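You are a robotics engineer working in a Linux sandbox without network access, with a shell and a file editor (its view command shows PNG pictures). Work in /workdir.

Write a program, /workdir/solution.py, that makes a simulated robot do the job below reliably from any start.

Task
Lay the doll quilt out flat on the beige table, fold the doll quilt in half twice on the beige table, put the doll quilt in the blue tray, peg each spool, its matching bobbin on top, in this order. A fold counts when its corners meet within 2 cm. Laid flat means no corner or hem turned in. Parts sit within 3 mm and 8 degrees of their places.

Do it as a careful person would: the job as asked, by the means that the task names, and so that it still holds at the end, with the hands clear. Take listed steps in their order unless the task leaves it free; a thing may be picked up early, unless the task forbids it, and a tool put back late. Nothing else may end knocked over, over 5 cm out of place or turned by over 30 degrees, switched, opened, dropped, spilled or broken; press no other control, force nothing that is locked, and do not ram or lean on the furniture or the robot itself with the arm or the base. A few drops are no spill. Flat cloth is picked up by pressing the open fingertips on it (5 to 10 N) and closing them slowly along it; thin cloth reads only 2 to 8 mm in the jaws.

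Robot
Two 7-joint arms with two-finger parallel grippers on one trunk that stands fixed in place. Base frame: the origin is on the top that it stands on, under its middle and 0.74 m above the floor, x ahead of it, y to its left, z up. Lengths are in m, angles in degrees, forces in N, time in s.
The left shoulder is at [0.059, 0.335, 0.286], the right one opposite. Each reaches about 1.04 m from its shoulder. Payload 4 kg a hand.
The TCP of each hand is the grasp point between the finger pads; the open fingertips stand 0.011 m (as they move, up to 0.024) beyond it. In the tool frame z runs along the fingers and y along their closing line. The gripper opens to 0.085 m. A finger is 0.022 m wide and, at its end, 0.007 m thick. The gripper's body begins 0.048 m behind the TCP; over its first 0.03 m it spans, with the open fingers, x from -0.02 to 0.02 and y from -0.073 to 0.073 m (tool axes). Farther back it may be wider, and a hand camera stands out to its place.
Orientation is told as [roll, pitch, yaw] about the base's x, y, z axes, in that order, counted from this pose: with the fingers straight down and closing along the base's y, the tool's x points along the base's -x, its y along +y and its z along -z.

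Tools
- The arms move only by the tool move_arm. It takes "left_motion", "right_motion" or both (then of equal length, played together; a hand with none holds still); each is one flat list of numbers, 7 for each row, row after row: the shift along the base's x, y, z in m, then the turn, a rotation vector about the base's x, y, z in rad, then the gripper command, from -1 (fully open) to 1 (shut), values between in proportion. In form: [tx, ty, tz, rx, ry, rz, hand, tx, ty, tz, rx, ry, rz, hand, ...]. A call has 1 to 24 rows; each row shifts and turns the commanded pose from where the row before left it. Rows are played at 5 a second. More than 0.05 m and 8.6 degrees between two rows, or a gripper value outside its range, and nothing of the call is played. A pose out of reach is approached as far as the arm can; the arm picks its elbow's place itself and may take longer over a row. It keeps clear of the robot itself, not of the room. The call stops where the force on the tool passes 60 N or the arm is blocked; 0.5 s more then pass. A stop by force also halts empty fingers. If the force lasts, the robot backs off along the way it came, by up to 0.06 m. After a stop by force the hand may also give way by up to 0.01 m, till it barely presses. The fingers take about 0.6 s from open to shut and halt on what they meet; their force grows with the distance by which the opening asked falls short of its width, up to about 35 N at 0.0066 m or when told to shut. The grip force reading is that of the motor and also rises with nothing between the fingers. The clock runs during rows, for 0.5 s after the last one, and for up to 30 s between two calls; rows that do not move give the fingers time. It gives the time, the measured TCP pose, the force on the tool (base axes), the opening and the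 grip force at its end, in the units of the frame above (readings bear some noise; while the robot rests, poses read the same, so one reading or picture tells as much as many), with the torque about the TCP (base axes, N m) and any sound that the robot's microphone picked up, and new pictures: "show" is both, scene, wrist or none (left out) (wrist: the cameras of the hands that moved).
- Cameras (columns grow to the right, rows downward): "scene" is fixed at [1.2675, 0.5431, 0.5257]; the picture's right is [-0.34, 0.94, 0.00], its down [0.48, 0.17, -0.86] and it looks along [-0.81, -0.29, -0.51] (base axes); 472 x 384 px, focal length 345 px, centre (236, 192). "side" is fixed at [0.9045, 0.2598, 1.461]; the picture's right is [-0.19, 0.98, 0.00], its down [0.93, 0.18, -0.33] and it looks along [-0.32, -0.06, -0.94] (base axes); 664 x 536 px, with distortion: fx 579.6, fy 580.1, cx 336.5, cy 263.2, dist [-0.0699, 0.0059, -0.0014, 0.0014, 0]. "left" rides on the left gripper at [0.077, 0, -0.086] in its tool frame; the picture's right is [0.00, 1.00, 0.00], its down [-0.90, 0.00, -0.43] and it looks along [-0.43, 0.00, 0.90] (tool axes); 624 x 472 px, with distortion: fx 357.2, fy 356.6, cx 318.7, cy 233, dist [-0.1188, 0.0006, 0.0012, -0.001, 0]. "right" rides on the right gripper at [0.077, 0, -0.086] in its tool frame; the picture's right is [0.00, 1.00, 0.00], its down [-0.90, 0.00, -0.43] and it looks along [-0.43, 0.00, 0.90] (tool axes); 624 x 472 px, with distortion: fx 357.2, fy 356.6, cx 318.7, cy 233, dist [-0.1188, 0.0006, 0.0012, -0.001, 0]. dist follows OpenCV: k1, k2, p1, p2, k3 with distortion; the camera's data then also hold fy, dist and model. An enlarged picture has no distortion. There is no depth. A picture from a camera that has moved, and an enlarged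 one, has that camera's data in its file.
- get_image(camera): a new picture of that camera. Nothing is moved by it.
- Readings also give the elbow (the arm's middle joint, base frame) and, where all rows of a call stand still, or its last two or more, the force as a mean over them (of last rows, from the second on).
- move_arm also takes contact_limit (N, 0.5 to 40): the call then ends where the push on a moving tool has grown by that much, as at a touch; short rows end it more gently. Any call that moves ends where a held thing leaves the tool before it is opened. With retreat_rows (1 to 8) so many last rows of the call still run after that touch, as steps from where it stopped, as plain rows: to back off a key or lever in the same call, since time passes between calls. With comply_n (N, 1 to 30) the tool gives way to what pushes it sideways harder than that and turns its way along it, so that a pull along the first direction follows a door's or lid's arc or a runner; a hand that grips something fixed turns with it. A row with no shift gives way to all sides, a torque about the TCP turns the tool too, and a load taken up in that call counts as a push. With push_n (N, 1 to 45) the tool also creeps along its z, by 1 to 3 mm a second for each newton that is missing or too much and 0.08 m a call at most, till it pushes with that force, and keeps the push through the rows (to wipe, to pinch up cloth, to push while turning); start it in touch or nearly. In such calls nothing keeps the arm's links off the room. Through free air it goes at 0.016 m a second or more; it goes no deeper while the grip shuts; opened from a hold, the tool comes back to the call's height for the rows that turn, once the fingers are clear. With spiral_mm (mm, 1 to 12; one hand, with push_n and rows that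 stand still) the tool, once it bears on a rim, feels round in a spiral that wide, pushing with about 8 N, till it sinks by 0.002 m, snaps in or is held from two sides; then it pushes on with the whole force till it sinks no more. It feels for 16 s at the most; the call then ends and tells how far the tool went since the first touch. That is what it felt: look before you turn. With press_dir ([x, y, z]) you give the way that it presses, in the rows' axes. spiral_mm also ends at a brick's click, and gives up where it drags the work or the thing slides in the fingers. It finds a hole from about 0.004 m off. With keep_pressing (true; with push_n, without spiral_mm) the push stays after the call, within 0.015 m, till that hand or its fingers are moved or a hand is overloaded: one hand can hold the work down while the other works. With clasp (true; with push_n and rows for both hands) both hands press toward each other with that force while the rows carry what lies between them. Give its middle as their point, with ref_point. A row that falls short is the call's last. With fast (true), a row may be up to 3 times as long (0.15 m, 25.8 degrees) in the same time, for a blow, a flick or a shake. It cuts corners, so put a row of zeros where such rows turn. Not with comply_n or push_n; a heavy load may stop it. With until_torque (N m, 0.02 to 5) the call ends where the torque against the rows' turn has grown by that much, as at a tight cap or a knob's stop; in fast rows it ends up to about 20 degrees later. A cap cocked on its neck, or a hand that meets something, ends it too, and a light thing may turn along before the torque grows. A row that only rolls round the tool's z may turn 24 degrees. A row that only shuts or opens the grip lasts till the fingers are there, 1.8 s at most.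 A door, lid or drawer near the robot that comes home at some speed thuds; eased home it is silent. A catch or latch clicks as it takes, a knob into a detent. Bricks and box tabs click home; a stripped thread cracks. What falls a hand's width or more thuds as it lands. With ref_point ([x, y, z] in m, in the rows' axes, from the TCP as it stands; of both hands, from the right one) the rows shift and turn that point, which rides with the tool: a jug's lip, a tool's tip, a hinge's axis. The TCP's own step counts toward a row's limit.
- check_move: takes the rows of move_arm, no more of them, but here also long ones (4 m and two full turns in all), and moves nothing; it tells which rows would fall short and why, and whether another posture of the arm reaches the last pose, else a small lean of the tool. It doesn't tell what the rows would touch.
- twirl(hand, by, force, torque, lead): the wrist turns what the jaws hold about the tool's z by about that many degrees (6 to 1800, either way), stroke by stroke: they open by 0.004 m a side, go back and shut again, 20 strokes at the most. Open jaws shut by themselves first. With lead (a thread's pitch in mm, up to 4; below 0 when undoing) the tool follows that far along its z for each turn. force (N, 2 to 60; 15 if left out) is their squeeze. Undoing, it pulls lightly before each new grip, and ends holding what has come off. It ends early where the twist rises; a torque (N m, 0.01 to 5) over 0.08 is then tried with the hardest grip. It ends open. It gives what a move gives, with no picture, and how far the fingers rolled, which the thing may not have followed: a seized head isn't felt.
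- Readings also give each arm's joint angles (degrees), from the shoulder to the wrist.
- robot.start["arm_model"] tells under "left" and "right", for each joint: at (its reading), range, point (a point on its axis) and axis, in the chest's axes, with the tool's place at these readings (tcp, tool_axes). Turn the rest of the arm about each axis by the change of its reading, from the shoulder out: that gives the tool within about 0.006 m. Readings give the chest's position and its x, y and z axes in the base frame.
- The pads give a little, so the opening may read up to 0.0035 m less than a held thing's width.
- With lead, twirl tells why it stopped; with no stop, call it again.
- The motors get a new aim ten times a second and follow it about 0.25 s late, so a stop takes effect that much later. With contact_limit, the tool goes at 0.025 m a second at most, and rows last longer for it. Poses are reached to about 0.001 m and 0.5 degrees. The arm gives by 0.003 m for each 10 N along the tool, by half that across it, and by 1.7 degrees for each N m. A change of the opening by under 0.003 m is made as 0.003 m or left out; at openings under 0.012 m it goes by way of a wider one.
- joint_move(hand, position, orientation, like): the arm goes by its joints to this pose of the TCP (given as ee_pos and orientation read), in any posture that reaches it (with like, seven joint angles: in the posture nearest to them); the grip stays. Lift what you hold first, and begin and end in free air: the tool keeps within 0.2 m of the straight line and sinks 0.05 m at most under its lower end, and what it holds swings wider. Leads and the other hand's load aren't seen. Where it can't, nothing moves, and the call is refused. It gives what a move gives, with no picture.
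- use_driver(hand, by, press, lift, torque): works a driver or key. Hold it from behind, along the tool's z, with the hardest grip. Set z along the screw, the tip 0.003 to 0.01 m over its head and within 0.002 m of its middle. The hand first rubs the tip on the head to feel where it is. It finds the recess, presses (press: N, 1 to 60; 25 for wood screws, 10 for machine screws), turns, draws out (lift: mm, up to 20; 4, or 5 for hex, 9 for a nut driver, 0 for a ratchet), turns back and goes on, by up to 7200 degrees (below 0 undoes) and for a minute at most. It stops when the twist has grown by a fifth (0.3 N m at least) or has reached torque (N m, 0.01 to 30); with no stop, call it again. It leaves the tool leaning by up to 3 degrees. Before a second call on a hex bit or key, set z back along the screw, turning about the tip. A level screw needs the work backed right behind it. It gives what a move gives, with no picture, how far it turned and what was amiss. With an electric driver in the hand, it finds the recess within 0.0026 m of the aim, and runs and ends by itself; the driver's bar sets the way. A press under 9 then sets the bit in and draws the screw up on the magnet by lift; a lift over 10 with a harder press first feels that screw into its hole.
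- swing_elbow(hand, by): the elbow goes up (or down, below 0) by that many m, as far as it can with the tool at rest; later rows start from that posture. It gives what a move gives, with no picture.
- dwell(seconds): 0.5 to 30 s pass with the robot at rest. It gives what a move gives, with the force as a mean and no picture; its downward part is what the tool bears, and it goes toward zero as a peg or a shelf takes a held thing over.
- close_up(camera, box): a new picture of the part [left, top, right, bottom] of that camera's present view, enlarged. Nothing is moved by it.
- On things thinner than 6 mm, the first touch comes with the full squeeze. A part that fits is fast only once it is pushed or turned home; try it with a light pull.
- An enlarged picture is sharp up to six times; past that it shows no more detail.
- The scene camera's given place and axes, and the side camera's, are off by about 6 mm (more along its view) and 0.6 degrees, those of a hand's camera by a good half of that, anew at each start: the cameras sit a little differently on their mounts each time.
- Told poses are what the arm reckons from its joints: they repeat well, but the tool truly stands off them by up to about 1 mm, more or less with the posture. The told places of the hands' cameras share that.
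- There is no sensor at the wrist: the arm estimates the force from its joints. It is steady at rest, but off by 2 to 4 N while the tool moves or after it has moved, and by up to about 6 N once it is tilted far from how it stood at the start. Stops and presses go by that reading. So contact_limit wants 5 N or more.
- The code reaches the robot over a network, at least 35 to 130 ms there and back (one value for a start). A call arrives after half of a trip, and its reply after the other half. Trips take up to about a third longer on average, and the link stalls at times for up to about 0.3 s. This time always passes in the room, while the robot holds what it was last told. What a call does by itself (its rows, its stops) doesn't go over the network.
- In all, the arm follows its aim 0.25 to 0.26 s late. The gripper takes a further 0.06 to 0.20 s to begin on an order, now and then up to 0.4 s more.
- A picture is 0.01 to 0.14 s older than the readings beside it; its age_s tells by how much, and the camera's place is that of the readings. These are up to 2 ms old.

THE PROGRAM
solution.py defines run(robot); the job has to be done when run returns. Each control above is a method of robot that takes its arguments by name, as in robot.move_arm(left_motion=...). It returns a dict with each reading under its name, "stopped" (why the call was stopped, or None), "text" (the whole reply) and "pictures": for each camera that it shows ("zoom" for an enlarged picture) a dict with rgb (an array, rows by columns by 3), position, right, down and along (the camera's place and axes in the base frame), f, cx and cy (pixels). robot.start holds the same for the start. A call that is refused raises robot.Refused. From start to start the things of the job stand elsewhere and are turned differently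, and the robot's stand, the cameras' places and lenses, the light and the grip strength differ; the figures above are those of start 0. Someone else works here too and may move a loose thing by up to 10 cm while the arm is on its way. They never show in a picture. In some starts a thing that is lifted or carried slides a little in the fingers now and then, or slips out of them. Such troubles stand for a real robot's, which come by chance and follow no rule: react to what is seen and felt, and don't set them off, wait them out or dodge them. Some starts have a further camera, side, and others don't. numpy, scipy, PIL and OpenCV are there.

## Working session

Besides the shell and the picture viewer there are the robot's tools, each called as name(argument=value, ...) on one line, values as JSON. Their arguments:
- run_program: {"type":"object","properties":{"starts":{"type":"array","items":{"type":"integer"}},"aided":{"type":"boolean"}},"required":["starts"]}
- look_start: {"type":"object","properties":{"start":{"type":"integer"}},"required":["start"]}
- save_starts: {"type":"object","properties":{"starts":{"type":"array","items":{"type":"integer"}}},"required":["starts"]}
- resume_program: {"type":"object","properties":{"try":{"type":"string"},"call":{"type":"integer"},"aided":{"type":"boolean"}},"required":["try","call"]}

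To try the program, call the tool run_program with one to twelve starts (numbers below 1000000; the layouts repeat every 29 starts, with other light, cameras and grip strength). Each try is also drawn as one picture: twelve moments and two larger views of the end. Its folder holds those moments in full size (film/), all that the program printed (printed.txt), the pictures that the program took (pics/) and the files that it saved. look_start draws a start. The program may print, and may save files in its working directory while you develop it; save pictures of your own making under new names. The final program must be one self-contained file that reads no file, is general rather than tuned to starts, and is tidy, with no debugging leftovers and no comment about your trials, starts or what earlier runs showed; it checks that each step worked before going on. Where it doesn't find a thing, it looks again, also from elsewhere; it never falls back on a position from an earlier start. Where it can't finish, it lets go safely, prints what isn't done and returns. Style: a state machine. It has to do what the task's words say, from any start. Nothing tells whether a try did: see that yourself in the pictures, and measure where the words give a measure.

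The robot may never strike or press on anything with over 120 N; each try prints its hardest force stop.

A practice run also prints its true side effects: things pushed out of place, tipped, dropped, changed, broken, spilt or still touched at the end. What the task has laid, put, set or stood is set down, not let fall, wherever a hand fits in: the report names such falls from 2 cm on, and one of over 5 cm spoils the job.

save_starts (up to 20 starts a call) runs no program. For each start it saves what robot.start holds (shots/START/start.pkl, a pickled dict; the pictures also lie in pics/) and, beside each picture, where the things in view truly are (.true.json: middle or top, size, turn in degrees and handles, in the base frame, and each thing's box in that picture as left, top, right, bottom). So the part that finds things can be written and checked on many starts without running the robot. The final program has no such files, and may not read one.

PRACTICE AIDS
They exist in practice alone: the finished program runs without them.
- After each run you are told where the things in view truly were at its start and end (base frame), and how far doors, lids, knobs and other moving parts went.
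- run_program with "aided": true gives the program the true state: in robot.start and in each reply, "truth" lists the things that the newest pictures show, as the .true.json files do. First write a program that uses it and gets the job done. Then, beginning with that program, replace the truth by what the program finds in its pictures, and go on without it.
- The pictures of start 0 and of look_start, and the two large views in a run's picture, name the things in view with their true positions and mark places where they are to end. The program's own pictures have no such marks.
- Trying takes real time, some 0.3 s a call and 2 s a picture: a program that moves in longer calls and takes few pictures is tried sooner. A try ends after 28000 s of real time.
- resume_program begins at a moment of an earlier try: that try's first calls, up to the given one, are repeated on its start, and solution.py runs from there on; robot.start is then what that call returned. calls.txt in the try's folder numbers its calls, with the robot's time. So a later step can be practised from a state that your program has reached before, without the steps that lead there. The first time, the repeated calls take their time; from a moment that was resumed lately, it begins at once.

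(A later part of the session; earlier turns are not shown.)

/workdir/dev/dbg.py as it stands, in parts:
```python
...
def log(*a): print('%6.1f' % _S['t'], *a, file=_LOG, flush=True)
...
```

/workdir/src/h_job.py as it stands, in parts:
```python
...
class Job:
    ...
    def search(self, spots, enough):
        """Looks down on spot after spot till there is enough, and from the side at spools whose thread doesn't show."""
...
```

resume_program(try="083_start79", call=114, aided=true)

```text
start 79: the program ran to its end; ended at 289 s after 37 calls; force stops 0; side effects: none; picture: runs/085_start79/film.png
truly, at the start (base frame, m): doll quilt middle [0.564, 0.502, 0.02], its own corners [[0.619, 0.502, 0.001], [0.565, 0.43, 0.001], [0.47, 0.591, 0.001], [0.628, 0.642, 0.001]], 28% lying open; beige table top [0.172, 0.082, 0.0], turned 45.0 degrees; basket top [0.276, -0.148, 0.004], turned 61.0 degrees; peg stand middle [0.671, 0.341, 0.042], turned 23.0 degrees; teal quilting spool middle [0.779, 0.136, 0.022], turned 115.0 degrees; teal bobbin middle [0.603, 0.099, 0.006], turned 50.0 degrees; orange quilting spool middle [0.779, 0.289, 0.03], turned 45.0 degrees; orange bobbin middle [0.787, 0.221, 0.014], turned 45.0 degrees; blue tray middle [0.276, -0.148, 0.02], turned 61.0 degrees
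truly, at the end (base frame, m): doll quilt middle [0.404, 0.209, 0.003], its own corners [[0.221, 0.171, 0.001], [0.38, -0.003, 0.014], [0.636, 0.205, 0.009], [0.445, 0.388, 0.002]], 85% lying open; beige table top [0.172, 0.082, 0.0], turned 45.0 degrees; basket top [0.276, -0.148, 0.004], turned 61.0 degrees; peg stand middle [0.671, 0.341, 0.042], turned 23.0 degrees; teal quilting spool middle [0.73, 0.24, 0.03], turned 141.0 degrees; teal bobbin middle [0.71, 0.46, 0.006], turned 83.0 degrees; orange quilting spool middle [0.779, 0.289, 0.03], turned 45.0 degrees; orange bobbin middle [0.787, 0.221, 0.014], turned 45.0 degrees
```

```bash
cd /workdir && cat runs/085_start79/log.txt | cut -c1-220 && ls runs/085_start79 && cat dev/qm.py && python3 dev/qm.py 085 4 420 79
```

```text
 203.1 mount right [ 0.0012 -0.0035 -0.0007]
 203.1    pic v001_right
 203.1 quilt area 0.927 flat False box [0.338  0.3176] 45.2 hem 0.75 Q [(273, -375, 1), (275, -76, 1), (605, -77, 1), (604, -375, 1)] open 0.94 top 0.013 pair 299 all 446
 203.1 SPREAD 0.327 1.0 lw over turn over [(0.565, -0.375, 0), (0.313, -0.375, 0)]
 209.6    pic v002_left
 209.6 drift [-0.0014 -0.0004] 0.03
 209.6    pic v003_right
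 209.6 drift [-0.0108 -0.0062] 0.53
 212.7    touch j3 [-8, 20] gaps [0.0505, 0.0505] Fz [2.3, -0.4] Q [(273, -375, 0), (275, -76, 1), (605, -77, 1), (604, -375, 0)] open 0.94 top 0.013 pair 299 all 446
 215.0    closed j3 [-8, 20] gaps [0.0019, 0.0019] Fz [7.2, 10.1] Q [(325, -375, 1), (274, -86, 1), (606, -81, 1), (558, -375, 0)] open 0.83 top 0.017 pair 298 all 407
 219.7    carried j3 [-9, 24] gaps [0.0019, 0.0019] Fz [-0.9, -0.2] Q [(338, -342, 349), (313, -404, 97), (590, -407, 95), (541, -343, 348)] open 0.15 top 0.380 pair 266 all 364
 221.4 stretch 0.199 0.224
 221.4 room 0.0 0
 226.0    carried j3 [-9, 19] gaps [0.0019, 0.0019] Fz [1.0, -0.3] Q [(330, -153, 59), (285, -368, 15), (614, -355, 9), (553, -153, 59)] open 0.74 top 0.091 pair 225 all 352
 227.7    carried j3 [-8, 18] gaps [0.0019, 0.0019] Fz [1.0, 0.5] Q [(325, -43, 1), (269, -282, 15), (600, -304, 10), (563, -40, 7)] open 0.82 top 0.027 pair 267 all 381
 234.2    released j3 [-14, 21] gaps [0.0499, 0.0505] Fz [-1.2, 0.6] Q [(277, -35, 1), (267, -271, 14), (595, -305, 9), (589, -40, 2)] open 0.85 top 0.019 pair 265 all 416
 234.2 True
 240.4    pic v004_right
 240.4 quilt area 0.834 flat False box [0.3353 0.3003] 43.3 hem 0.76 Q [(277, -35, 1), (267, -271, 14), (595, -305, 9), (589, -40, 2)] open 0.85 top 0.019 pair 265 all 416
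 240.4 == FLATTEN  real 518 calls 21 j3 [7.9, 8.9] elbow v 0.133
 240.4 Flap(place=array([0.29519202, 0.30835061]), inward=array([ 0.81417482, -0.5806198 ]), width=0.023311772741930997)
 240.4 WIPE right 0 [0.42676909 0.00930453] 0.023311772741930997
 253.0    wiped j3 [8, -9] gaps [0.0853, 0.0] Fz [1.4, 1.8] Q [(277, -35, 1), (267, -271, 14), (595, -305, 9), (589, -40, 2)] open 0.85 top 0.019 pair 265 all 416
 258.5    pic v005_right
 258.5 quilt area 0.835 flat False box [0.3358 0.3009] 43.5 hem 0.76 Q [(277, -35, 1), (267, -271, 14), (595, -305, 9), (589, -40, 2)] open 0.85 top 0.019 pair 265 all 416
 258.5 == FLATTEN  real 556 calls 27 j3 [7.9, 9.6] elbow v 0.132
 258.5 Flap(place=array([0.29431446, 0.30912297]), inward=array([ 0.8315884 , -0.55539242]), width=0.02437996372720141)
 258.5 WIPE right 0 [0.42669469 0.0104712 ] 0.02437996372720141
 270.0    wiped j3 [8, -9] gaps [0.0853, 0.0] Fz [1.5, 0.9] Q [(277, -35, 1), (267, -271, 14), (595, -305, 9), (589, -40, 2)] open 0.85 top 0.019 pair 265 all 416
 274.8    pic v006_right
 274.8 quilt area 0.836 flat False box [0.3353 0.3009] 43.6 hem 0.76 Q [(277, -35, 1), (267, -271, 14), (595, -305, 9), (589, -40, 2)] open 0.85 top 0.019 pair 265 all 416
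 274.8 == FLATTEN  real 594 calls 33 j3 [8.0, 10.8] elbow v 0.132
 274.8 Flap(place=array([0.2948063 , 0.30768674]), inward=array([ 0.8389598, -0.5441934]), width=0.02352401244852172)
 274.8 WIPE right 0 [0.42602691 0.00910784] 0.02352401244852172
 287.3    wiped j3 [8, -8] gaps [0.0853, 0.0] Fz [1.4, 1.2] Q [(277, -35, 1), (267, -271, 14), (595, -305, 9), (589, -40, 2)] open 0.85 top 0.019 pair 265 all 416
calls.txt
film
film.png
log.txt
pics
printed.txt
q001.jpg
q004.jpg
q005.jpg
q006.jpg
solution.py
state_021.pkl
state_027.pkl
state_033.pkl
v001_right.pkl
v001_right.png
v002_left.pkl
v002_left.png
v003_right.pkl
v003_right.png
v004_right.pkl
v004_right.png
v005_right.pkl
v005_right.png
v006_right.pkl
v006_right.png
import sys,glob,cv2,numpy as np
sys.path.insert(0,'/workdir/dev'); from mont import mont
# qm.py run cols size starts... : one row of quilt plans per start
run,cols,size=sys.argv[1],int(sys.argv[2]),int(sys.argv[3]); ims=[];lab=[]
for s in sys.argv[4:]:
    s,_,skip=s.partition(':'); fs=sorted(glob.glob('/workdir/runs/%s_start%s/q*.jpg'%(run,s)))[int(skip or 0):][:cols]
    ims+=[cv2.imread(f)[15:-15,15:-15] for f in fs]+[np.zeros((9,9,3),np.uint8)]*(cols-len(fs)); lab+=[s+' '+f[-7:-4] for f in fs]+['']*(cols-len(fs))
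cv2.imwrite('/tmp/m.png',mont(ims,cols,size,size,lab))
```

View /tmp/m.png

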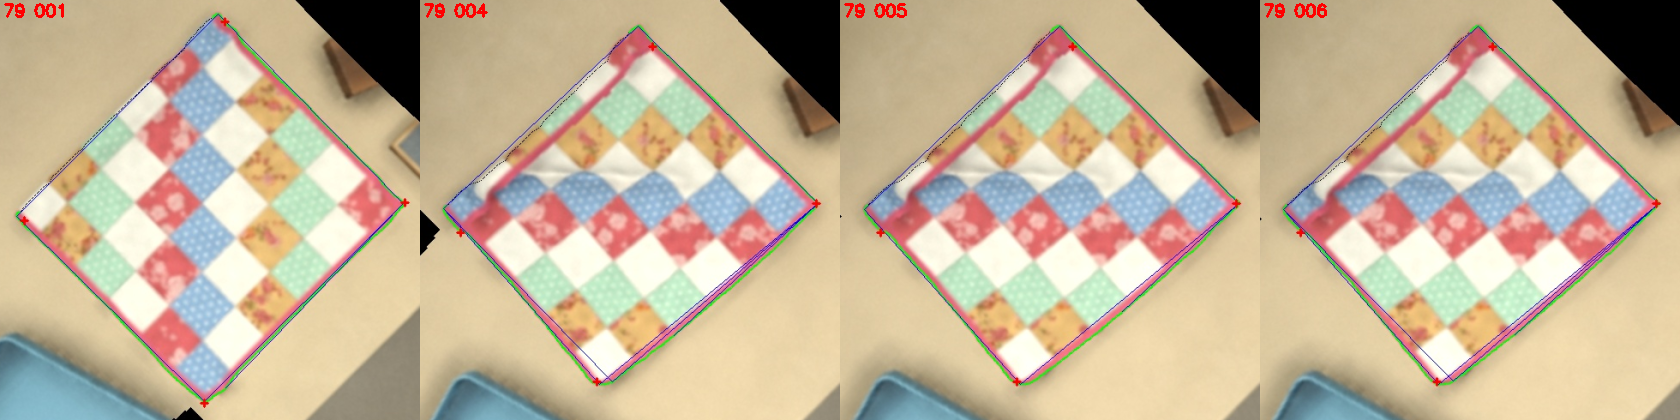

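```bash
cd /workdir && bash dev/fl.sh 083 | cut -c1-900 && python3 dev/qm.py 083 8 235 72 72:8 72:16 81 81:8 81:16
```

```text
083_start53: SURVEY@0 CLEAR@9 .26 T .39 L(.282,0.09,stretch) .37 L(.276,1.0,stretch) .71 S .94 W .94 I c9/z8 .95 S .96F I c8/z8 .96F FOLD_ONCE@159 FOLD_TWICE@170 .47 [166x344 29] STOW@189 .25 [172x176 50] .25 D .20 D .25 D .31 L(.303,0.67,lw) .51 L(.206,0.81) .56 L(.291,1.0) .77 S .78 L(.331,1.0) .80 S .80 L(.333,1.0) .82 S .98F I c5/z8 .98F FOLD_ONCE@398 FOLD_TWICE@409 .49 [169x337 11] STOW@428 .24 [169x171 12] CHECK_TRAY@451 .26 [176x172 9] PEG@454 CHECK_PEGS@470 PEG@472 CHECK_PEGS@489 PEG@491 CHECK_PEGS@507 PEG@509 CHECK_PEGS@526 936.3 END real 2485 calls 531
083_start71: SURVEY@0 CLEAR@7 .27 T .44 L(.279,1.0) .87 S .96F I c4/z3 .97F FOLD_ONCE@74 FOLD_TWICE@85 .49 [168x339 9] STOW@104 .24 [171x168 14] CHECK_TRAY@127 .25 [173x169 11] PEG@130 CHECK_PEGS@147 PEG@149 CHECK_PEGS@165 PEG@167 CHECK_PEGS@183 PEG@185 CHECK_PEGS@201 388.3 END real 1091 calls 206
083_start72: SURVEY@0 CLEAR@7 .31 T .43 L(.269,1.0) .76 S .87 L(.331,1.0,lw,QT) .87 S .89 L(.324,1.0,lw,QT) .92 S .97 W .95 L(.327,1.0,lw,QT) .79 L(.243,1.0) .79 S .90 S .92 W .93 S .95 L(.297,1.0) .80 S .80 L(.326,1.0) .97 S .99 W .99 L(.301,1.0,over,TO) .77 L(.331,1.0) .86 S 626.6 END real 1686 calls 322
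083_start73: SURVEY@0 CLEAR@9 .23 T .44 L(.294,1.0) .81 S .96 S .97F I c4/z6 .97F FOLD_ONCE@103 FOLD_TWICE@114 .49 [167x339 11] STOW@133 .25 [172x168 12] CHECK_TRAY@155 .26 [174x172 11] PEG@158 CHECK_PEGS@174 PEG@176 CHECK_PEGS@192 PEG@194 CHECK_PEGS@210 PEG@212 CHECK_PEGS@228 384.3 END real 1014 calls 233
083_start78: SURVEY@0 CLEAR@9 .24 T .41 L(.22,1.0) .72 L(.248,0.97) .83 S .98 W .98F I c9/z10 .98F FOLD_ONCE@101 FOLD_TWICE@112 .49 [168x341 17] STOW@131 .24 [172x167 16] CHECK_TRAY@153 .26 [181x179 25] PEG@156 CHECK_PEGS@172 PEG@174 CHECK_PEGS@190 PEG@192 CHECK_PEGS@208 PEG@210 CHECK_PEGS@226 420.1 END real 1124 calls 231
083_start79: SURVEY@0 CLEAR@6 <the teal bobbin isn't in the hand> .26 T .37 L(.253,0.91) .84 S .87 L(.33,1.0,lw,QT) .90 S .92 S .93 L(.33,1.0) .77 L(.327,0.78) .64 L(.335,0.04) .80 S .91 S .91 L(.333,1.0) .77 S .78 L(.329,1.0) .72 S .95 W .95 L(.305,1.0,over,TO) .71 L(.323,1.0) .85 S .97 W .97F I c12/z14 .97F FOLD_ONCE@346 FOLD_TWICE@357 .48 [168x343 27] STOW@376 .24 [172x168 38] CHECK_TRAY@398 .23 [178x168 48] PEG@401 CHECK_PEGS@417 PEG@419 <the orange bobbin isn't in the hand> CHECK_PEGS@449 PEG@451 CHECK_PEGS@467 PEG@469 CHECK_PEGS@485 861.3 END real 2141 calls 490
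083_start81: SURVEY@0 CLEAR@7 .30 T .48 L(.304,1.0) .72 S .86 L(.331,1.0,lw,QT) .78 L(.249,1.0) .70 S .86 L(.317,1.0,lw,QT) <the right hand has no cloth> .83 S .88 L(.322,1.0,lw,QT) .85 S .86 L(.28,1.0) .78 S .86 L(.298,1.0) .74 S .87 L(.31,1.0) .79 S .86 L(.296,0.98) .75 S .88 S .88 L(.308,1.0) .75 S .87 L(.298,1.0) 585.5 END real 1817 calls 339
083_start90: SURVEY@0 CLEAR@7 .32 T .61 L(.327,1.0) .84 S .97F I c3/z3 .97F FOLD_ONCE@79 FOLD_TWICE@90 .49 [168x336 8] STOW@109 .24 [170x166 11] CHECK_TRAY@131 .24 [174x170 12] PEG@134 CHECK_PEGS@154 PEG@156 <the orange bobbin isn't in the hand> CHECK_PEGS@187 PEG@189 CHECK_PEGS@205 PEG@207 CHECK_PEGS@223 369.3 END real 985 calls 228
083_start94: SURVEY@0 CLEAR@7 .27 T .40 L(.266,0.93) .77 S .95 I c3/z5 .95 S .96F I c3/z3 .96F FOLD_ONCE@116 FOLD_TWICE@127 .48 [165x344 24] STOW@146 .31 [183x269 238] .31 D .34 L(.34,0.03,stretch) .39 L(.248,1.0,stretch) .58 L(.267,1.0) .82 S .95 I c3/z4 .95 S .96F I c2/z3 .96F FOLD_ONCE@302 FOLD_TWICE@313 .49 [170x334 6] STOW@332 .25 [172x173 9] CHECK_TRAY@354 .26 [175x172 7] PEG@357 CHECK_PEGS@373 PEG@375 CHECK_PEGS@391 PEG@393 CHECK_PEGS@409 PEG@411 CHECK_PEGS@427 726.0 END real 2024 calls 432
083_start96: SURVEY@0 CLEAR@7 .26 T .45 L(.31,1.0) .81 S .95 S .97F I c4/z4 .97F FOLD_ONCE@90 FOLD_TWICE@101 .48 [167x338 10] STOW@121 .24 [170x168 13] CHECK_TRAY@144 .26 [174x173 13] PEG@147 CHECK_PEGS@163 PEG@165 CHECK_PEGS@181 PEG@183 CHECK_PEGS@199 PEG@201 CHECK_PEGS@217 386.4 END real 1069 calls 222
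083_start97: SURVEY@0 CLEAR@8 .25 T ELBOW .36 L(.246,1.0) <the left hand falls short> <the left hand falls short> <the left hand falls short> <the left hand falls short> <the left hand falls short> <the left hand falls short> <the left hand falls short> <the left hand falls short> <the left hand falls short> <the left hand falls short> <the left hand falls short> <the left hand falls short> <the left hand falls short> <the left hand falls short> <the left hand falls short> <the left hand falls short> <the left hand falls short> <the left hand falls short> <the left hand falls short> <the left hand falls short> <the left hand falls short> 76.6 END real 172 calls 45
083_start99: SURVEY@0 CLEAR@9 .25 T .48 L(.313,0.83) .74 S .91 L(.332,1.0,lw,QT) .90 S .95 W .95 I c5/z2 .96 S .98F I c6/z2 .98F FOLD_ONCE@147 FOLD_TWICE@158 .49 [168x340 11] STOW@177 .25 [171x170 8] CHECK_TRAY@199 .23 [176x166 12] PEG@202 CHECK_PEGS@218 PEG@220 CHECK_PEGS@236 PEG@238 CHECK_PEGS@254 PEG@256 CHECK_PEGS@273 478.2 END real 1283 calls 278
```

View /tmp/m.png

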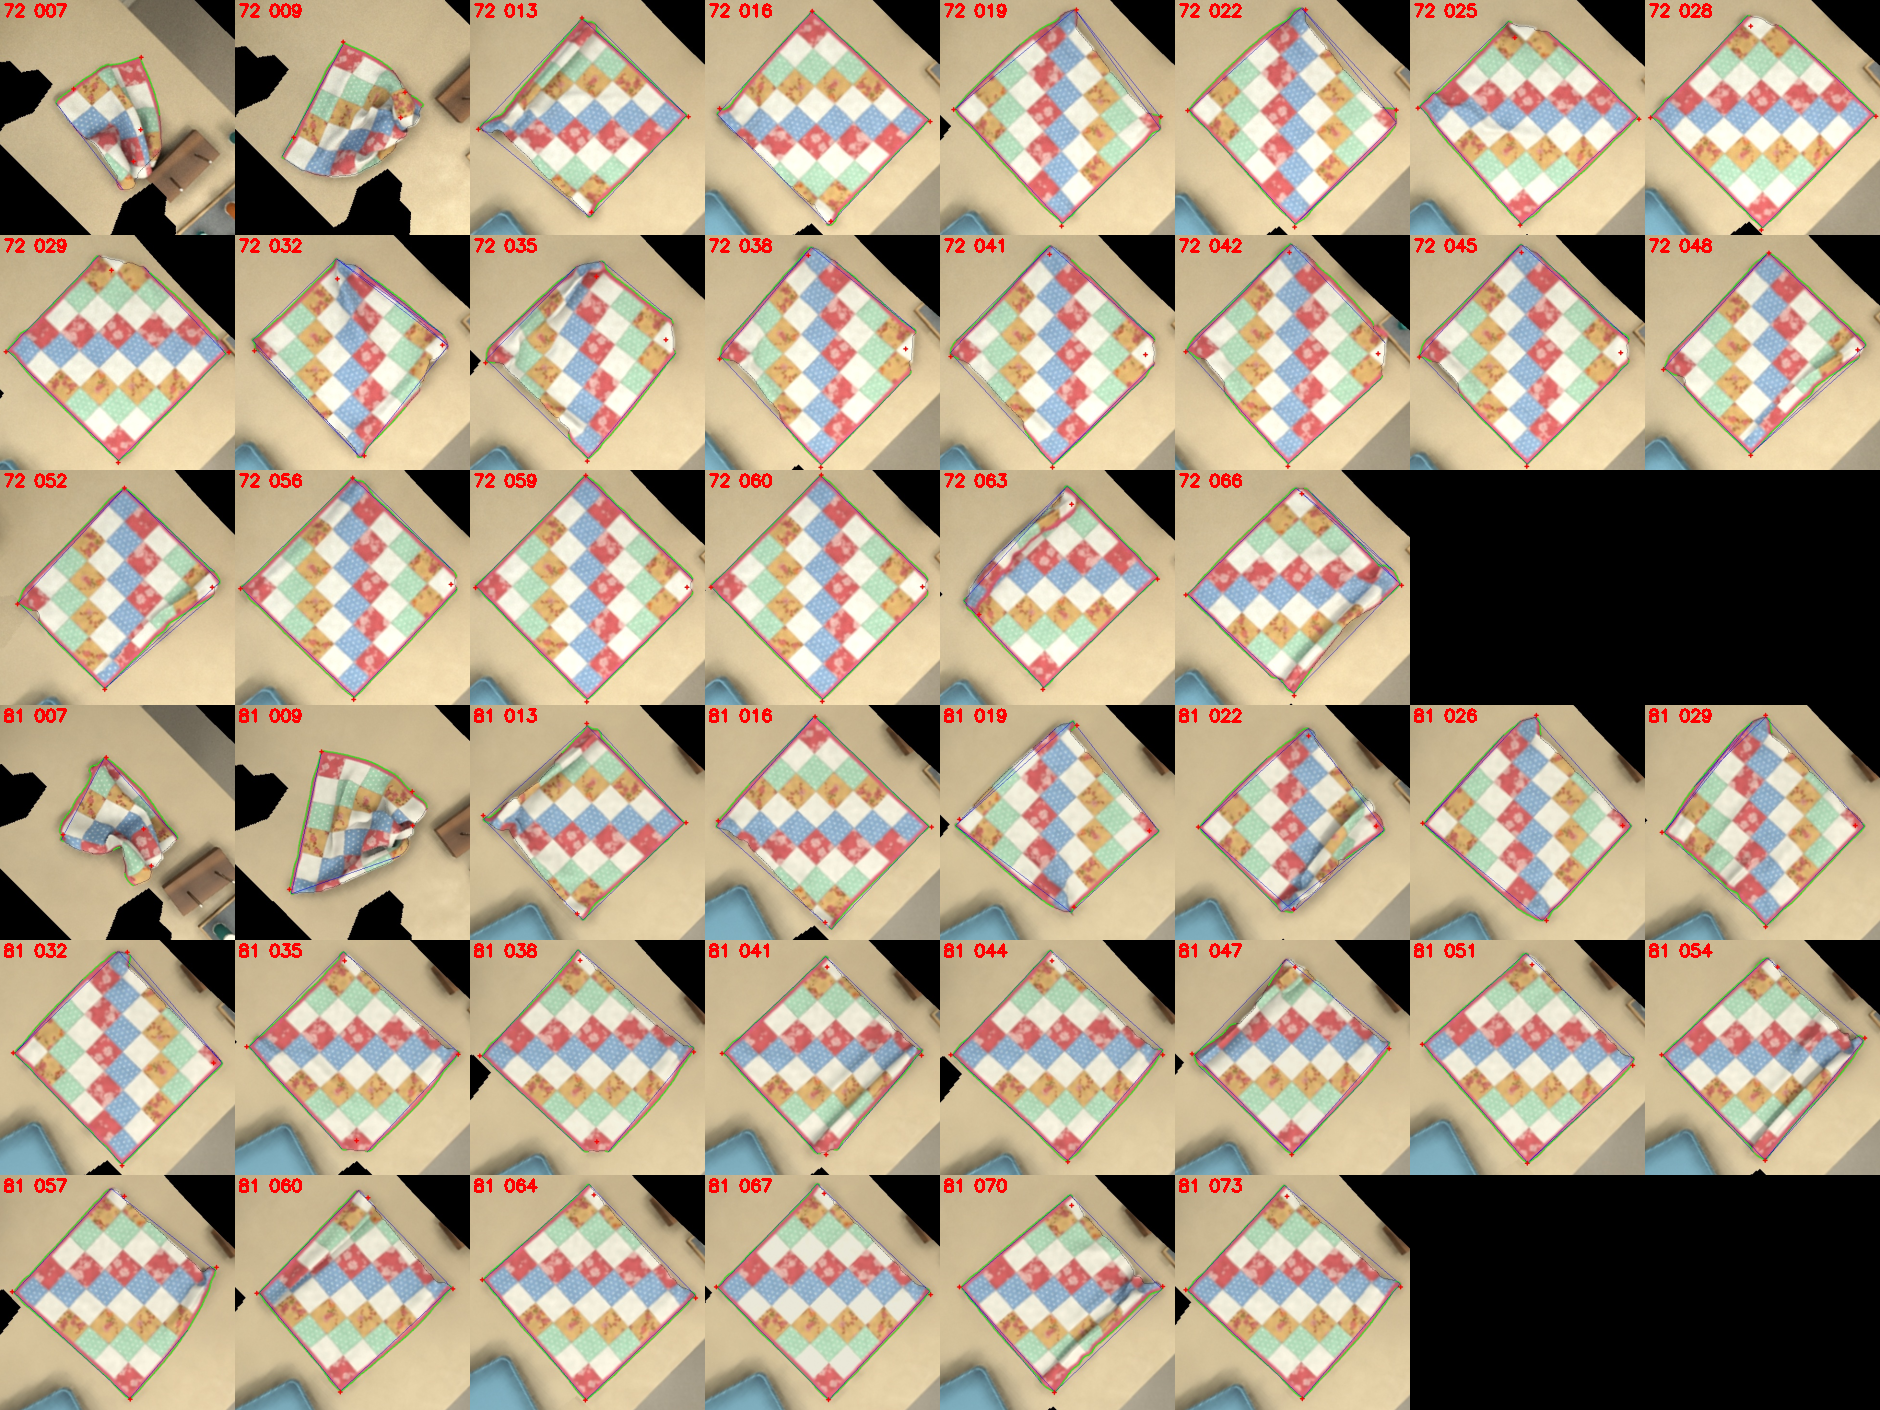

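```bash
cd /workdir && cat > /tmp/qt.py <<'EOF'
import glob,re,ast,numpy as np
rows=[]
for f in sorted(glob.glob('runs/*/log.txt')):
    run=f.split('/')[1]
    if int(run[:3])<56: continue
    L=open(f).read().split('\n')
    ev=[]
    for l in L:
        m=re.search(r'quilt area ([\d.]+) flat (\w+) box \[\s*([\d.]+)\s+([\d.]+)\s*\] ([-\d.]+) hem ([\d.]+)',l)
        if m: ev.append(('q',float(m[1]),float(m[3]),float(m[4]),float(m[6]),m[2]))
        elif ' SPREAD ' in l:
            try: P=ast.literal_eval(l[l.index('[('):])
            except Exception: continue
            ev.append(('L',P,' lw ' in l,' over ' in l,l.split()[2:4]))
        elif ' SMOOTH ' in l: ev.append(('S',))
        elif 'MISHAP' in l: ev.append(('M',l[15:50]))
        elif ' DRAPE ' in l or ' TOW ' in l or 'FOLD' in l: ev.append(('X',))
        elif ' WIPE' in l or 'IRON' in l: ev.append(('W',))
    for i,e in enumerate(ev):
        if e[0]=='L' and i and ev[i-1][0]=='q' and ev[i-1][1]>0.7:
            P=e[1]; du=abs(P[0][0]-P[1][0]); dv=abs(P[0][1]-P[1][1])
            if dv<du: continue
            after=[]
            for g in ev[i+1:]:
                if g[0] in 'LX': break
                after.append(g)
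            s=' '.join('%.2f[%d,%d,h%.2f]%s'%(g[1],g[2]*1000,g[3]*1000,g[4],'F' if g[5]=='True' else '') if g[0]=='q' else g[0]+(g[1] if g[0]=='M' else '') for g in after)
            b=ev[i-1]
            print(run,'lw' if e[2] else 'AC','over' if e[3] else '','u%.2f'%P[0][0],e[4],'lean',P[0][2],P[1][2],'| %.2f[%d,%d,h%.2f] ->'%(b[1],b[2]*1000,b[3]*1000,b[4]),s[:150])
EOF
python3 /tmp/qt.py | sort -k2,2 -s; ls bak; grep -n "quarter turn" -r bak/*/h_job.py | cut -c1-220
```

```text
082_start55 AC  u0.53 ['0.329', '1.0'] lean 0 2 | 0.82[326,332,h0.66] -> 0.84[339,302,h0.98] S 0.99[339,334,h1.00]F W W 0.99[337,335,h1.00]F
078_start51 lw  u0.24 ['0.327', '1.0'] lean 30 0 | 0.96[335,340,h1.00] -> 0.91[331,332,h0.99] S 0.96[336,335,h1.00] W
079_start51 lw  u0.24 ['0.327', '1.0'] lean 30 0 | 0.96[335,340,h1.00] -> 0.92[335,335,h0.99] S 0.95[338,334,h0.99] W W 0.96[339,335,h1.00] 0.49[165,340,h0.68] 0.24[168,167,h0.53]
082_start54 lw  u0.56 ['0.326', '1.0'] lean 0 14 | 0.85[317,332,h0.78] -> 0.93[329,333,h0.95] S 0.95[330,337,h0.96] S 0.97[334,337,h0.99]F W W 0.97[333,336,h1.00]F
082_start55 lw over u0.58 ['0.308', '0.88'] lean 0 14 | 0.81[299,334,h0.70] -> 0.82[326,332,h0.66]
082_start58 lw  u0.57 ['0.328', '1.0'] lean 0 16 | 0.89[331,331,h0.79] -> 0.94[329,335,h0.98] S 0.97[332,336,h0.99] W 0.97[333,338,h0.99]
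082_start60 lw  u0.56 ['0.331', '1.0'] lean 0 14 | 0.85[323,333,h0.76] -> 0.94[334,337,h0.94] S 0.97[332,339,h0.96] W 0.96[335,333,h0.96]
082_start62 lw  u0.56 ['0.331', '1.0'] lean 0 8 | 0.88[319,332,h0.93] -> 0.92[330,336,h1.00] S 0.96[329,337,h1.00] W 0.97[332,338,h1.00]F W W 0.97[332,338,h1.00]F
082_start66 lw  u0.56 ['0.332', '1.0'] lean 0 12 | 0.87[327,333,h0.76] -> 0.94[332,335,h0.96] S 0.98[336,336,h1.00]F W W 0.98[336,336,h1.00]F
083_start72 lw  u0.56 ['0.331', '1.0'] lean 0 12 | 0.87[305,335,h0.74] -> 0.87[328,336,h0.75] S 0.89[322,340,h0.76]
083_start72 lw  u0.28 ['0.324', '1.0'] lean 0 0 | 0.89[322,340,h0.76] -> 0.93[332,335,h0.93] S 0.97[336,336,h0.95] W 0.95[333,336,h0.89]
083_start72 lw  u0.31 ['0.327', '1.0'] lean -18 0 | 0.95[333,336,h0.89] -> 0.79[304,335,h0.54]
083_start79 lw  u0.57 ['0.33', '1.0'] lean 0 14 | 0.88[300,339,h0.74] -> 0.91[337,317,h0.75] S 0.93[337,318,h0.75] S 0.93[338,317,h0.75]
083_start81 lw  u0.58 ['0.331', '1.0'] lean 0 16 | 0.87[310,333,h0.75] -> 0.78[329,307,h0.47]
083_start81 lw  u0.28 ['0.317', '1.0'] lean 26 0 | 0.86[324,329,h0.76] -> Mhe right hand has no cloth 0.84[322,325,h0.75] S 0.88[316,335,h0.75]
083_start81 lw  u0.30 ['0.322', '1.0'] lean 0 0 | 0.88[316,335,h0.75] -> 0.85[316,337,h0.72] S 0.87[313,337,h0.73]
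083_start99 lw  u0.58 ['0.332', '1.0'] lean 0 16 | 0.91[331,334,h0.84] -> 0.90[324,336,h0.97] S 0.95[331,337,h0.99] W 0.96[331,339,h1.00] W W 0.96[333,338,h1.00] S 0.98[335,337,h1.00]F W W 0.98[335,336,h1.00]F
084_start14 lw  u0.56 ['0.324', '1.0'] lean 0 14 | 0.85[313,336,h0.74] -> 0.97[337,340,h1.00] W W
084_start21 lw  u0.28 ['0.318', '0.57'] lean 0 0 | 0.81[321,325,h0.87] -> 
084_start72 lw  u0.57 ['0.324', '1.0'] lean 0 14 | 0.83[297,340,h0.72] -> 0.89[318,334,h0.90]
src0
src_023
src_029
src_048
src_049
src_050
src_053
src_063
src_068
src_074
src_075
src_079
src_082
src_083
bak/src_079/h_job.py:159:        lying = self.since("spread", "stretch", "quarter turn", "turn over", "drape")
bak/src_079/h_job.py:166:        if smoothed and quilt.sides_in and self.since("drape").count("quarter turn") < 3:
bak/src_079/h_job.py:168:            yield "quarter turn", lambda: cloth.spread(quilt, sides, turn_over=flap, lengthwise=True)
bak/src_082/h_job.py:160:        lying = self.since("spread", "stretch", "quarter turn", "turn over", "drape")
bak/src_082/h_job.py:167:        if smoothed and quilt.sides_in and self.since("drape").count("quarter turn") < 3:
bak/src_082/h_job.py:169:            yield "quarter turn", lambda: cloth.spread(quilt, sides, turn_over=flap, lengthwise=True)
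bak/src_083/h_job.py:170:        lying = self.since("spread", "stretch", "quarter turn", "turn over", "drape")
bak/src_083/h_job.py:177:        if smoothed and quilt.sides_in and self.since("drape").count("quarter turn") < 3:
bak/src_083/h_job.py:179:            yield "quarter turn", lambda: cloth.spread(quilt, sides, turn_over=flap, lengthwise=True)
```

```bash
cd /workdir && grep -n -B14 -A3 "doesn't show" runs/084_start23/log.txt | cut -c1-200; grep -h "doesn't show" runs/07[5-9]*/log.txt runs/08*/log.txt | cut -c8-100 | sort | uniq -c; grep -h "MISHAP" runs/08*/log.txt | cut -c8-100 | sort | uniq -c
```

```text
79- 121.3 mount right [0.0028 0.0009 0.0031]
80- 121.3    pic v018_right
81- 121.3 quilt area 0.962 flat False box [0.3302 0.334 ] 45.3 hem 0.95 Q [(601, -345, 1), (276, -339, 9), (293, -14, 1), (598, -9, 1)] open 0.98 top 0.015 pair 325 all 460
82- 121.3 IRON
83- 126.0    pic v019_left
84- 126.0 drift [0.0026 0.0006] 0.02
85- 126.0    pic v020_right
86- 126.0 drift [ 0.0016 -0.0008] 0.04
87- 128.6    touch j3 [20, 15] gaps [0.0296, 0.0299] Fz [2.1, 1.0] Q [(601, -345, 1), (276, -339, 9), (292, -13, 1), (598, -9, 1)] open 0.98 top 0.015 pair 325 all 460
88- 131.1    dab j3 [20, 15] gaps [0.0296, 0.0299] Fz [6.1, 6.3] Q [(596, -340, 1), (269, -333, 9), (286, -16, 1), (591, -7, 1)] open 0.97 top 0.017 pair 327 all 458
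89- 132.9    dab j3 [20, 15] gaps [0.0296, 0.0303] Fz [4.2, 6.4] Q [(596, -340, 1), (269, -333, 9), (286, -13, 0), (590, -6, 0)] open 0.97 top 0.016 pair 327 all 458
90- 136.3    pic v021_left
91- 136.3 mount right [0.003  0.0006 0.0022]
92- 136.3    pic v022_right
93: 136.3 MISHAP a corner of the quilt doesn't show
94- 145.2 == FLATTEN  real 695 calls 83 j3 [35.0, 23.4] elbow v 0.080
95- 148.4 mount right [0.0031 0.0012 0.003 ]
96- 148.4    pic v023_right
      1 MISHAP a corner of the quilt doesn't show
      1 se Mishap("a corner of the quilt doesn't show")
      1 th>.Mishap: a corner of the quilt doesn't show
      1 MISHAP a corner of the quilt doesn't show
      2 MISHAP stopped in row 14 (left hand): the arm was blocked (upper arm on something outside); t
      2 MISHAP stopped in row 2 (left hand): the arm was blocked (upper arm on something outside); th
      2 MISHAP stopped in row 2 (left hand): the held thing left the tool; the commanded pose is now 
      1 MISHAP stopped in row 3 (left hand): the arm was blocked (upper arm on something outside); th
      3 MISHAP stopped in row 3 (left hand): the held thing left the tool; the commanded pose is now 
      1 MISHAP stopped in row 4 (left hand): the held thing left the tool; the commanded pose is now 
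      2 MISHAP stopped in row 9 (left hand): the arm was blocked (upper arm on something outside); th
     27 MISHAP the left hand falls short
      7 MISHAP the left hand has no cloth
      2 MISHAP the orange bobbin isn't in the hand
      3 MISHAP the right hand has no cloth
      2 MISHAP the teal bobbin isn't in the hand
      1 MISHAP the teal bobbin isn't under the hand
      1 MISHAP the teal spool isn't under the hand
```

```bash
cd /workdir && python3 -c "
import cv2,numpy as np
a=[cv2.imread('runs/084_start23/v0%d_%s.png'%x) for x in ((21,'left'),(22,'right'))]
cv2.imwrite('/tmp/m.png',np.hstack(a))"; grep -l "arm was blocked" runs/08*/log.txt; sed -n 1,309p src/a_core.py
```

```text
runs/082_start53/log.txt
"""Lay out the doll quilt, fold it twice, put it in the tray, then peg the spools and bobbins.

Lengths are in metres and angles in degrees, in the robot's base frame. A hand's pose is its
TCP, a yaw, and a tilt: the level vector along which the fingers lean off straight down. The
hand's camera sits on the side opposite to the yaw's direction.
"""
from contextlib import suppress
from dataclasses import dataclass
from enum import Enum
from itertools import product, takewhile

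import cv2
import numpy as np
from scipy import ndimage
from scipy.spatial import cKDTree
from scipy.spatial.transform import Rotation

HANDS = ("left", "right")
SHOULDER = {"left": np.array([0.06, 0.33, 0.286]), "right": np.array([0.06, -0.33, 0.286])}
PARKING = {"left": np.array([0.46, 0.53, 0.25]), "right": np.array([0.46, -0.36, 0.25])}
ROOM_BEHIND = {"left": 0.025, "right": 0.1}
UPPER_ARM, FOREARM, WRIST_TO_TCP = 0.421, 0.314, 0.309
FULL_GAP = 0.085
CAMERA_IN_TOOL = np.array([0.077, 0.0, -0.086])
CAMERA_PITCH = 25.5
FINGER_OUTLINE = np.array([[0.0081, 0.050, 0.011], [0.0081, 0.043, 0.011],
                           [-0.0115, 0.043, 0.011], [-0.0115, 0.043, -0.015]])

# The table that carries the robot: U runs along it, V across it away from its front edge.
TABLE_YAW = 45.0
U = np.array([np.cos(np.radians(TABLE_YAW)), np.sin(np.radians(TABLE_YAW))])
V = np.array([-U[1], U[0]])
TABLE_U, TABLE_V = (-0.53, 0.89), (-0.464, 0.336)
FRONT_EDGE = -0.476
WALL_ROOM = 0.13
TABLE_RGB = np.array([198.0, 180.0, 143.0])


class Mishap(Exception):
    """A step went wrong; the hands let go and the step is tried afresh."""


# ---------------------------------------------------------------------------- geometry

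def norm(v):
    return float(np.linalg.norm(v))


def unit(v):
    return np.asarray(v, float) / max(norm(v), 1e-9)


def heading(v):
    return float(np.degrees(np.arctan2(v[1], v[0])))


def along(angle):
    return np.array([np.cos(np.radians(angle)), np.sin(np.radians(angle))])


def across(v):
    return np.array([-v[1], v[0]])


def wrap(angle):
    return (angle + 180.0) % 360.0 - 180.0


def at(xy, z):
    return np.array([xy[0], xy[1], z], float)


def on_table(points, margin=0.0):
    u, v = points[..., :2] @ U, points[..., :2] @ V
    return ((u > TABLE_U[0] + margin) & (u < TABLE_U[1] - margin)
            & (v > TABLE_V[0] + margin) & (v < TABLE_V[1] - margin))


@dataclass
class Rect:
    centre: np.ndarray
    angle: float
    size: tuple

    @property
    def axes(self):
        return np.array([along(self.angle), along(self.angle + 90)])

    def distance(self, points):
        """Distance of points from the outline, below zero inside."""
        over = abs((points[..., :2] - self.centre) @ self.axes.T) - np.array(self.size) / 2
        return np.linalg.norm(np.maximum(over, 0), axis=-1) + np.minimum(over.max(-1), 0)

    def grid(self, step):
        a, b = (np.linspace(-s / 2, s / 2, int(s / step) + 2) for s in self.size)
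        return self.centre + np.stack(np.meshgrid(a, b), -1).reshape(-1, 2) @ self.axes

    def rim(self, step):
        points = self.grid(step)
        return points[self.distance(points) > -step / 4]


# ---------------------------------------------------------------------------- arms

def tool_axes(yaw, tilt=(0.0, 0.0)):
    lean = Rotation.from_rotvec(np.radians([tilt[1], -tilt[0], 0.0]))
    return (lean * Rotation.from_euler("z", yaw, degrees=True)).as_matrix() @ np.diag([-1.0, 1.0, -1.0])


def attitude(axes):
    """The yaw and tilt that give these tool axes."""
    tilt = unit(axes[:2, 2]) * np.degrees(np.arccos(np.clip(-axes[2, 2], -1, 1)))
    return heading((tool_axes(0.0) @ tool_axes(0.0, tilt).T @ axes)[:, 1]) - 90, tilt


def leaning(yaw, lean):
    """The tilt that turns the hand about its closing line, bringing the camera over the tips."""
    return -lean * along(yaw)


def easy_yaw(hand, xy):
    """The yaw that leaves the last joint in the middle of its range."""
    return heading(np.asarray(xy)[:2] - SHOULDER[hand][:2]) + 180.0


def in_reach(hand, p, yaw, tilt):
    """Whether the arm takes this pose with its elbow up, room left in its joints, and clear of the wall."""
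    fingers = tool_axes(yaw, tilt)[:, 2]
    wrist = p - WRIST_TO_TCP * fingers - SHOULDER[hand]
    far, out = norm(wrist), norm(wrist[:2])
    if not 0.27 < far < 0.712 or out < 0.2 or abs(wrap(yaw - easy_yaw(hand, p))) > 163:
        return False
    if max(p[:2] @ V, (SHOULDER[hand] + wrist)[:2] @ V) > TABLE_V[1] - WALL_ROOM:
        return False
    slope = np.arctan2(wrist[2], out) - np.arccos((far**2 + FOREARM**2 - UPPER_ARM**2) / (2 * far * FOREARM))
    forearm = at(unit(wrist[:2]) * np.cos(slope), np.sin(slope))
    elbow_out = out - FOREARM * np.cos(slope)
    return bool(forearm @ fingers > np.cos(np.radians(106)) and elbow_out > -ROOM_BEHIND[hand])


def reaching_tilt(hand, p):
    """The least lean, away from the shoulder or toward it, that brings p within reach."""
    yaw = easy_yaw(hand, p)
    for lean in sorted(range(-30, 60), key=abs):
        if in_reach(hand, p, yaw, leaning(yaw, lean)):
            return leaning(yaw, lean)
    return leaning(yaw, 45.0)


def tip_reach(gap):
    """How far the fingertips stand beyond the TCP."""
    return float(np.interp(gap, [0.0, 0.04, 0.06, 0.08, FULL_GAP], [0.0245, 0.024, 0.0205, 0.014, 0.011]))


def hand_boxes(gap):
    """The hand as boxes (middle, half size) in the tool frame; the fingers come first."""
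    tip, half = tip_reach(gap), gap / 2
    boxes = []
    for side in (-1, 1):
        boxes += [((0, side * (half + 0.004), tip - 0.007), (0.011, 0.004, 0.007)),
                  ((0, side * (half + 0.008), tip - 0.026), (0.011, 0.008, 0.012)),
                  ((0, side * (half + 0.012), tip - 0.050), (0.018, 0.020, 0.012))]
    boxes += [((0, 0, -0.066), (0.02, 0.052 + half / 2, 0.018)),
              ((0, 0, -0.19), (0.045, 0.05, 0.11)),
              ((0.072, 0, -0.105), (0.028, 0.045, 0.022))]
    return np.array(boxes, float)


def clearance(p, axes, gap, points):
    """The least distance between the hand in this pose and any of the points."""
    if not len(points):
        return 1.0
    boxes = hand_boxes(gap)
    over = abs(((points - p) @ axes)[:, None] - boxes[:, 0]) - boxes[:, 1]
    return float((np.linalg.norm(np.maximum(over, 0), axis=-1) + np.minimum(over.max(-1), 0)).min())


def grip_command(gap):
    return float(np.clip(1 - 2 * gap / FULL_GAP, -1, 1))


class Arms:
    """Moves the two hands through way points and keeps their latest readings."""

    def __init__(self, robot):
        self.robot = robot
        self.read = robot.start
        self.grip = {h: grip_command(self.gap(h)) for h in HANDS}

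    def pos(self, hand):
        return np.array(self.read[hand + "_ee_pos"], float)

    def axes(self, hand):
        turn = Rotation.from_euler("xyz", self.read[hand + "_orientation"], degrees=True)
        return turn.as_matrix() @ tool_axes(0.0)

    def gap(self, hand):
        return self.read[hand + "_finger_gap"]

    def joints(self, hand):
        return self.read[hand + "_joint angles"]

    def pose(self, hand):
        """[x, y, z, yaw, tilt x, tilt y], the yaw counted as the last joint is wound."""
        p, (yaw, tilt) = self.pos(hand), attitude(self.axes(hand))
        wound = easy_yaw(hand, p) + self.joints(hand)[6] * (-1 if hand == "left" else 1)
        return np.array([*p, wound + wrap(yaw - wound), *tilt])

    def play(self, rows, may_stop=False, **options):
        """Plays rows for one hand or both; tells whether they were cut short."""
        for first in range(0, len(next(iter(rows.values()))), 24):
            part = {h: np.array(r[first:first + 24], float) for h, r in rows.items()}
            self.read = self.robot.move_arm(**{h + "_motion": r.ravel().tolist() for h, r in part.items()}, **options)
            self.grip.update({h: r[-1, 6] for h, r in part.items()})
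            if self.read["stopped"]:
                if may_stop or "contact_limit" in options:
                    return True
                raise Mishap(self.read["stopped"])
        return False

    def move(self, ways, step=0.045, **options):
        """Takes hands through way points: dicts with any of p, yaw, tilt and gap.

        What a way point leaves out stays as it is; the tilt "reach" is the least that serves.
        """
        if "left" in ways:
            self.mind_wall()
        now = {h: self.pose(h) for h in ways}
        axes = {h: self.axes(h) for h in ways}
        grip = dict(self.grip)
        rows = {h: [] for h in ways}
        for leg in zip(*ways.values()):
            change, count = {}, 1
            for hand, way in zip(ways, leg):
                p = np.array(way.get("p", now[hand][:3]), float)
                middle = easy_yaw(hand, p)
                yaw = middle + wrap(way["yaw"] - middle) if "yaw" in way else now[hand][3]
                tilt = way.get("tilt", now[hand][4:])
                tilt = reaching_tilt(hand, p) if isinstance(tilt, str) else tilt
                change[hand] = np.array([*p, yaw, *tilt]) - now[hand]
                if "gap" in way:
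                    grip[hand] = grip_command(way["gap"])
                count = max(count, int(np.ceil(norm(change[hand][:3]) / step - 1e-6)),
                            int(np.ceil(norm(change[hand][3:]) / 7.7)))
            for hand in ways:
                for _ in range(count):
                    now[hand] = now[hand] + change[hand] / count
                    turned = tool_axes(now[hand][3], now[hand][4:])
                    turn = Rotation.from_matrix(turned @ axes[hand].T).as_rotvec()
                    rows[hand].append([*change[hand][:3] / count, *turn, grip[hand]])
                    axes[hand] = turned
        stopped = self.play(rows, **options)
        for hand in ways:
            if not stopped and not options.get("may_stop") and norm(self.pos(hand) - now[hand][:3]) > 0.02:
                log('   SHORT', hand, self.pos(hand), now[hand].round(3), self.joints(hand), self.read['text'][:400])  #DBG
                raise Mishap("the %s hand falls short" % hand)
        return stopped

    def go(self, hand, *ways, **options):
        return self.move({hand: ways}, **options)

    def travel(self, hand, p, yaw, tilt, height=0.15, **way):
        """Goes to a pose by rising first, swinging round the shoulder no lower than height, then sinking."""
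        if self.pos(hand)[2] > 0.12:
            self.straighten(hand, 70)
        start, ways = self.pose(hand), []
        if norm(start[:2] - p[:2]) > 0.02 and start[2] < height - 0.01:
            start[2] = height
            ways.append(dict(p=start[:3]))
        middle = easy_yaw(hand, p)
        end = np.array([*p[:2], max(p[2], height), middle + wrap(yaw - middle), *tilt])
        radii = [norm(q[:2] - SHOULDER[hand][:2]) for q in (start, end)]
        for t in np.linspace(0, 1, 2 + int(abs(middle - easy_yaw(hand, start)) / 20))[1:]:
            q = start + t * (end - start)
            q[:2] = SHOULDER[hand][:2] + unit(q[:2] - SHOULDER[hand][:2]) * np.interp(t, [0, 1], radii)
            ways.append(dict(p=q[:3], yaw=q[3], tilt=q[4:], **way))
        if p[2] < height:
            ways.append(dict(p=p))
        self.go(hand, *ways)

    def park(self, hand):
        """Takes a hand out of the other one's way and out of its pictures."""
        p = PARKING[hand]
        if norm(self.pos(hand) - p) > 0.08:
            self.travel(hand, p, TABLE_YAW + 180, (0.0, 0.0), gap=FULL_GAP)
        self.straighten(hand)

    def straighten(self, hand, most=40):
        """Brings the elbow back up over the line from shoulder to hand where the upper arm has twisted. For free air only."""
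        if abs(self.joints(hand)[2]) > most:
            self.mind_wall()
            joints, p = self.joints(hand), self.pos(hand)
            swing = heading(p - SHOULDER[hand]) * (-1 if hand == "left" else 1)
            with suppress(self.robot.Refused):
                self.read = self.robot.joint_move(hand=hand, position=p.tolist(), orientation=self.read[hand + "_orientation"],
                                                  like=[swing, 20, 0, joints[3], 0, 60, joints[6]])
            log('straighten', hand, joints, self.joints(hand), (self.pos(hand) - p).round(4))  #DBG

    def mind_wall(self):
        """Swings the left elbow up, the hand at rest, where it has strayed toward the wall."""
        aside = -np.sin(np.radians(self.joints("left")[1:3])).prod()
        if aside > 0.25 and np.array(self.read["left_elbow"][:2]) @ V > TABLE_V[1] - 1.5 * WALL_ROOM:
            before = self.joints("left"), self.pos("left"), self.read["left_elbow"]  #DBG
            with suppress(self.robot.Refused):
                self.read = self.robot.swing_elbow(hand="left", by=0.2)
            log('SWING', before[0], self.joints("left"), (self.pos("left") - before[1]).round(4), before[2], self.read["left_elbow"])  #DBG

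    def set_gap(self, hands, gap):
        self.move({h: [dict(gap=gap)] * 3 for h in hands})
```

View /tmp/m.png

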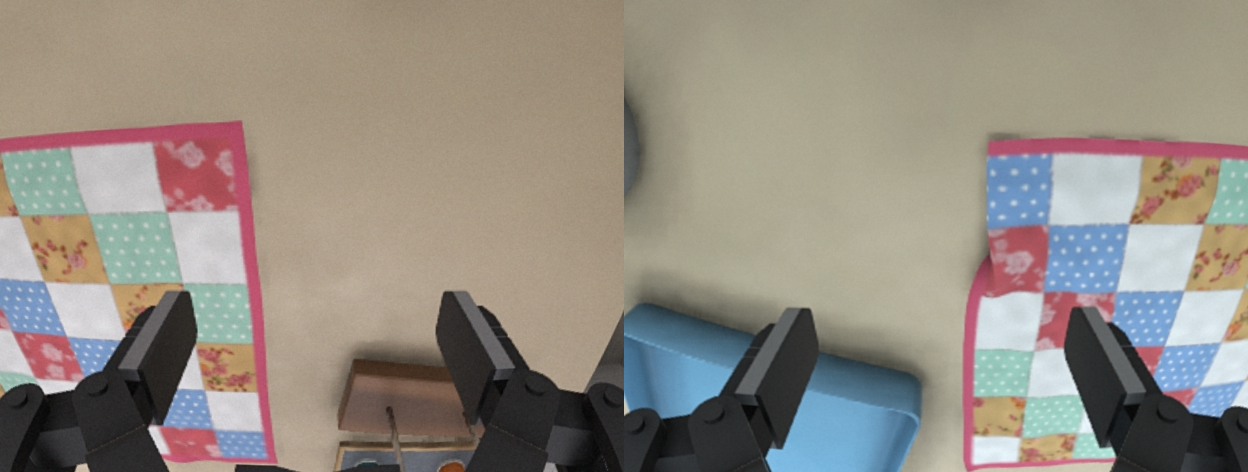

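```bash
cd /workdir && grep -H "quilt area 0.9[3-9]\|quilt area 1" runs/07[4-9]*/log.txt runs/08*/log.txt | python3 -c "
import sys,re,collections
c=collections.Counter()
for l in sys.stdin:
    m=re.search(r'flat (\w+) .* hem ([\d.]+)',l); c[(m[1],m[2])]+=1
    if m[1]=='True' and float(m[2])<0.985: print(l.strip()[:200])
print(sorted(c.items()))"
```

```text
[(('False', '0.75'), 1), (('False', '0.79'), 1), (('False', '0.86'), 1), (('False', '0.89'), 1), (('False', '0.90'), 1), (('False', '0.94'), 2), (('False', '0.95'), 3), (('False', '0.96'), 6), (('False', '0.97'), 2), (('False', '0.98'), 10), (('False', '0.99'), 8), (('False', '1.00'), 26), (('True', '0.99'), 4), (('True', '1.00'), 70)]
```

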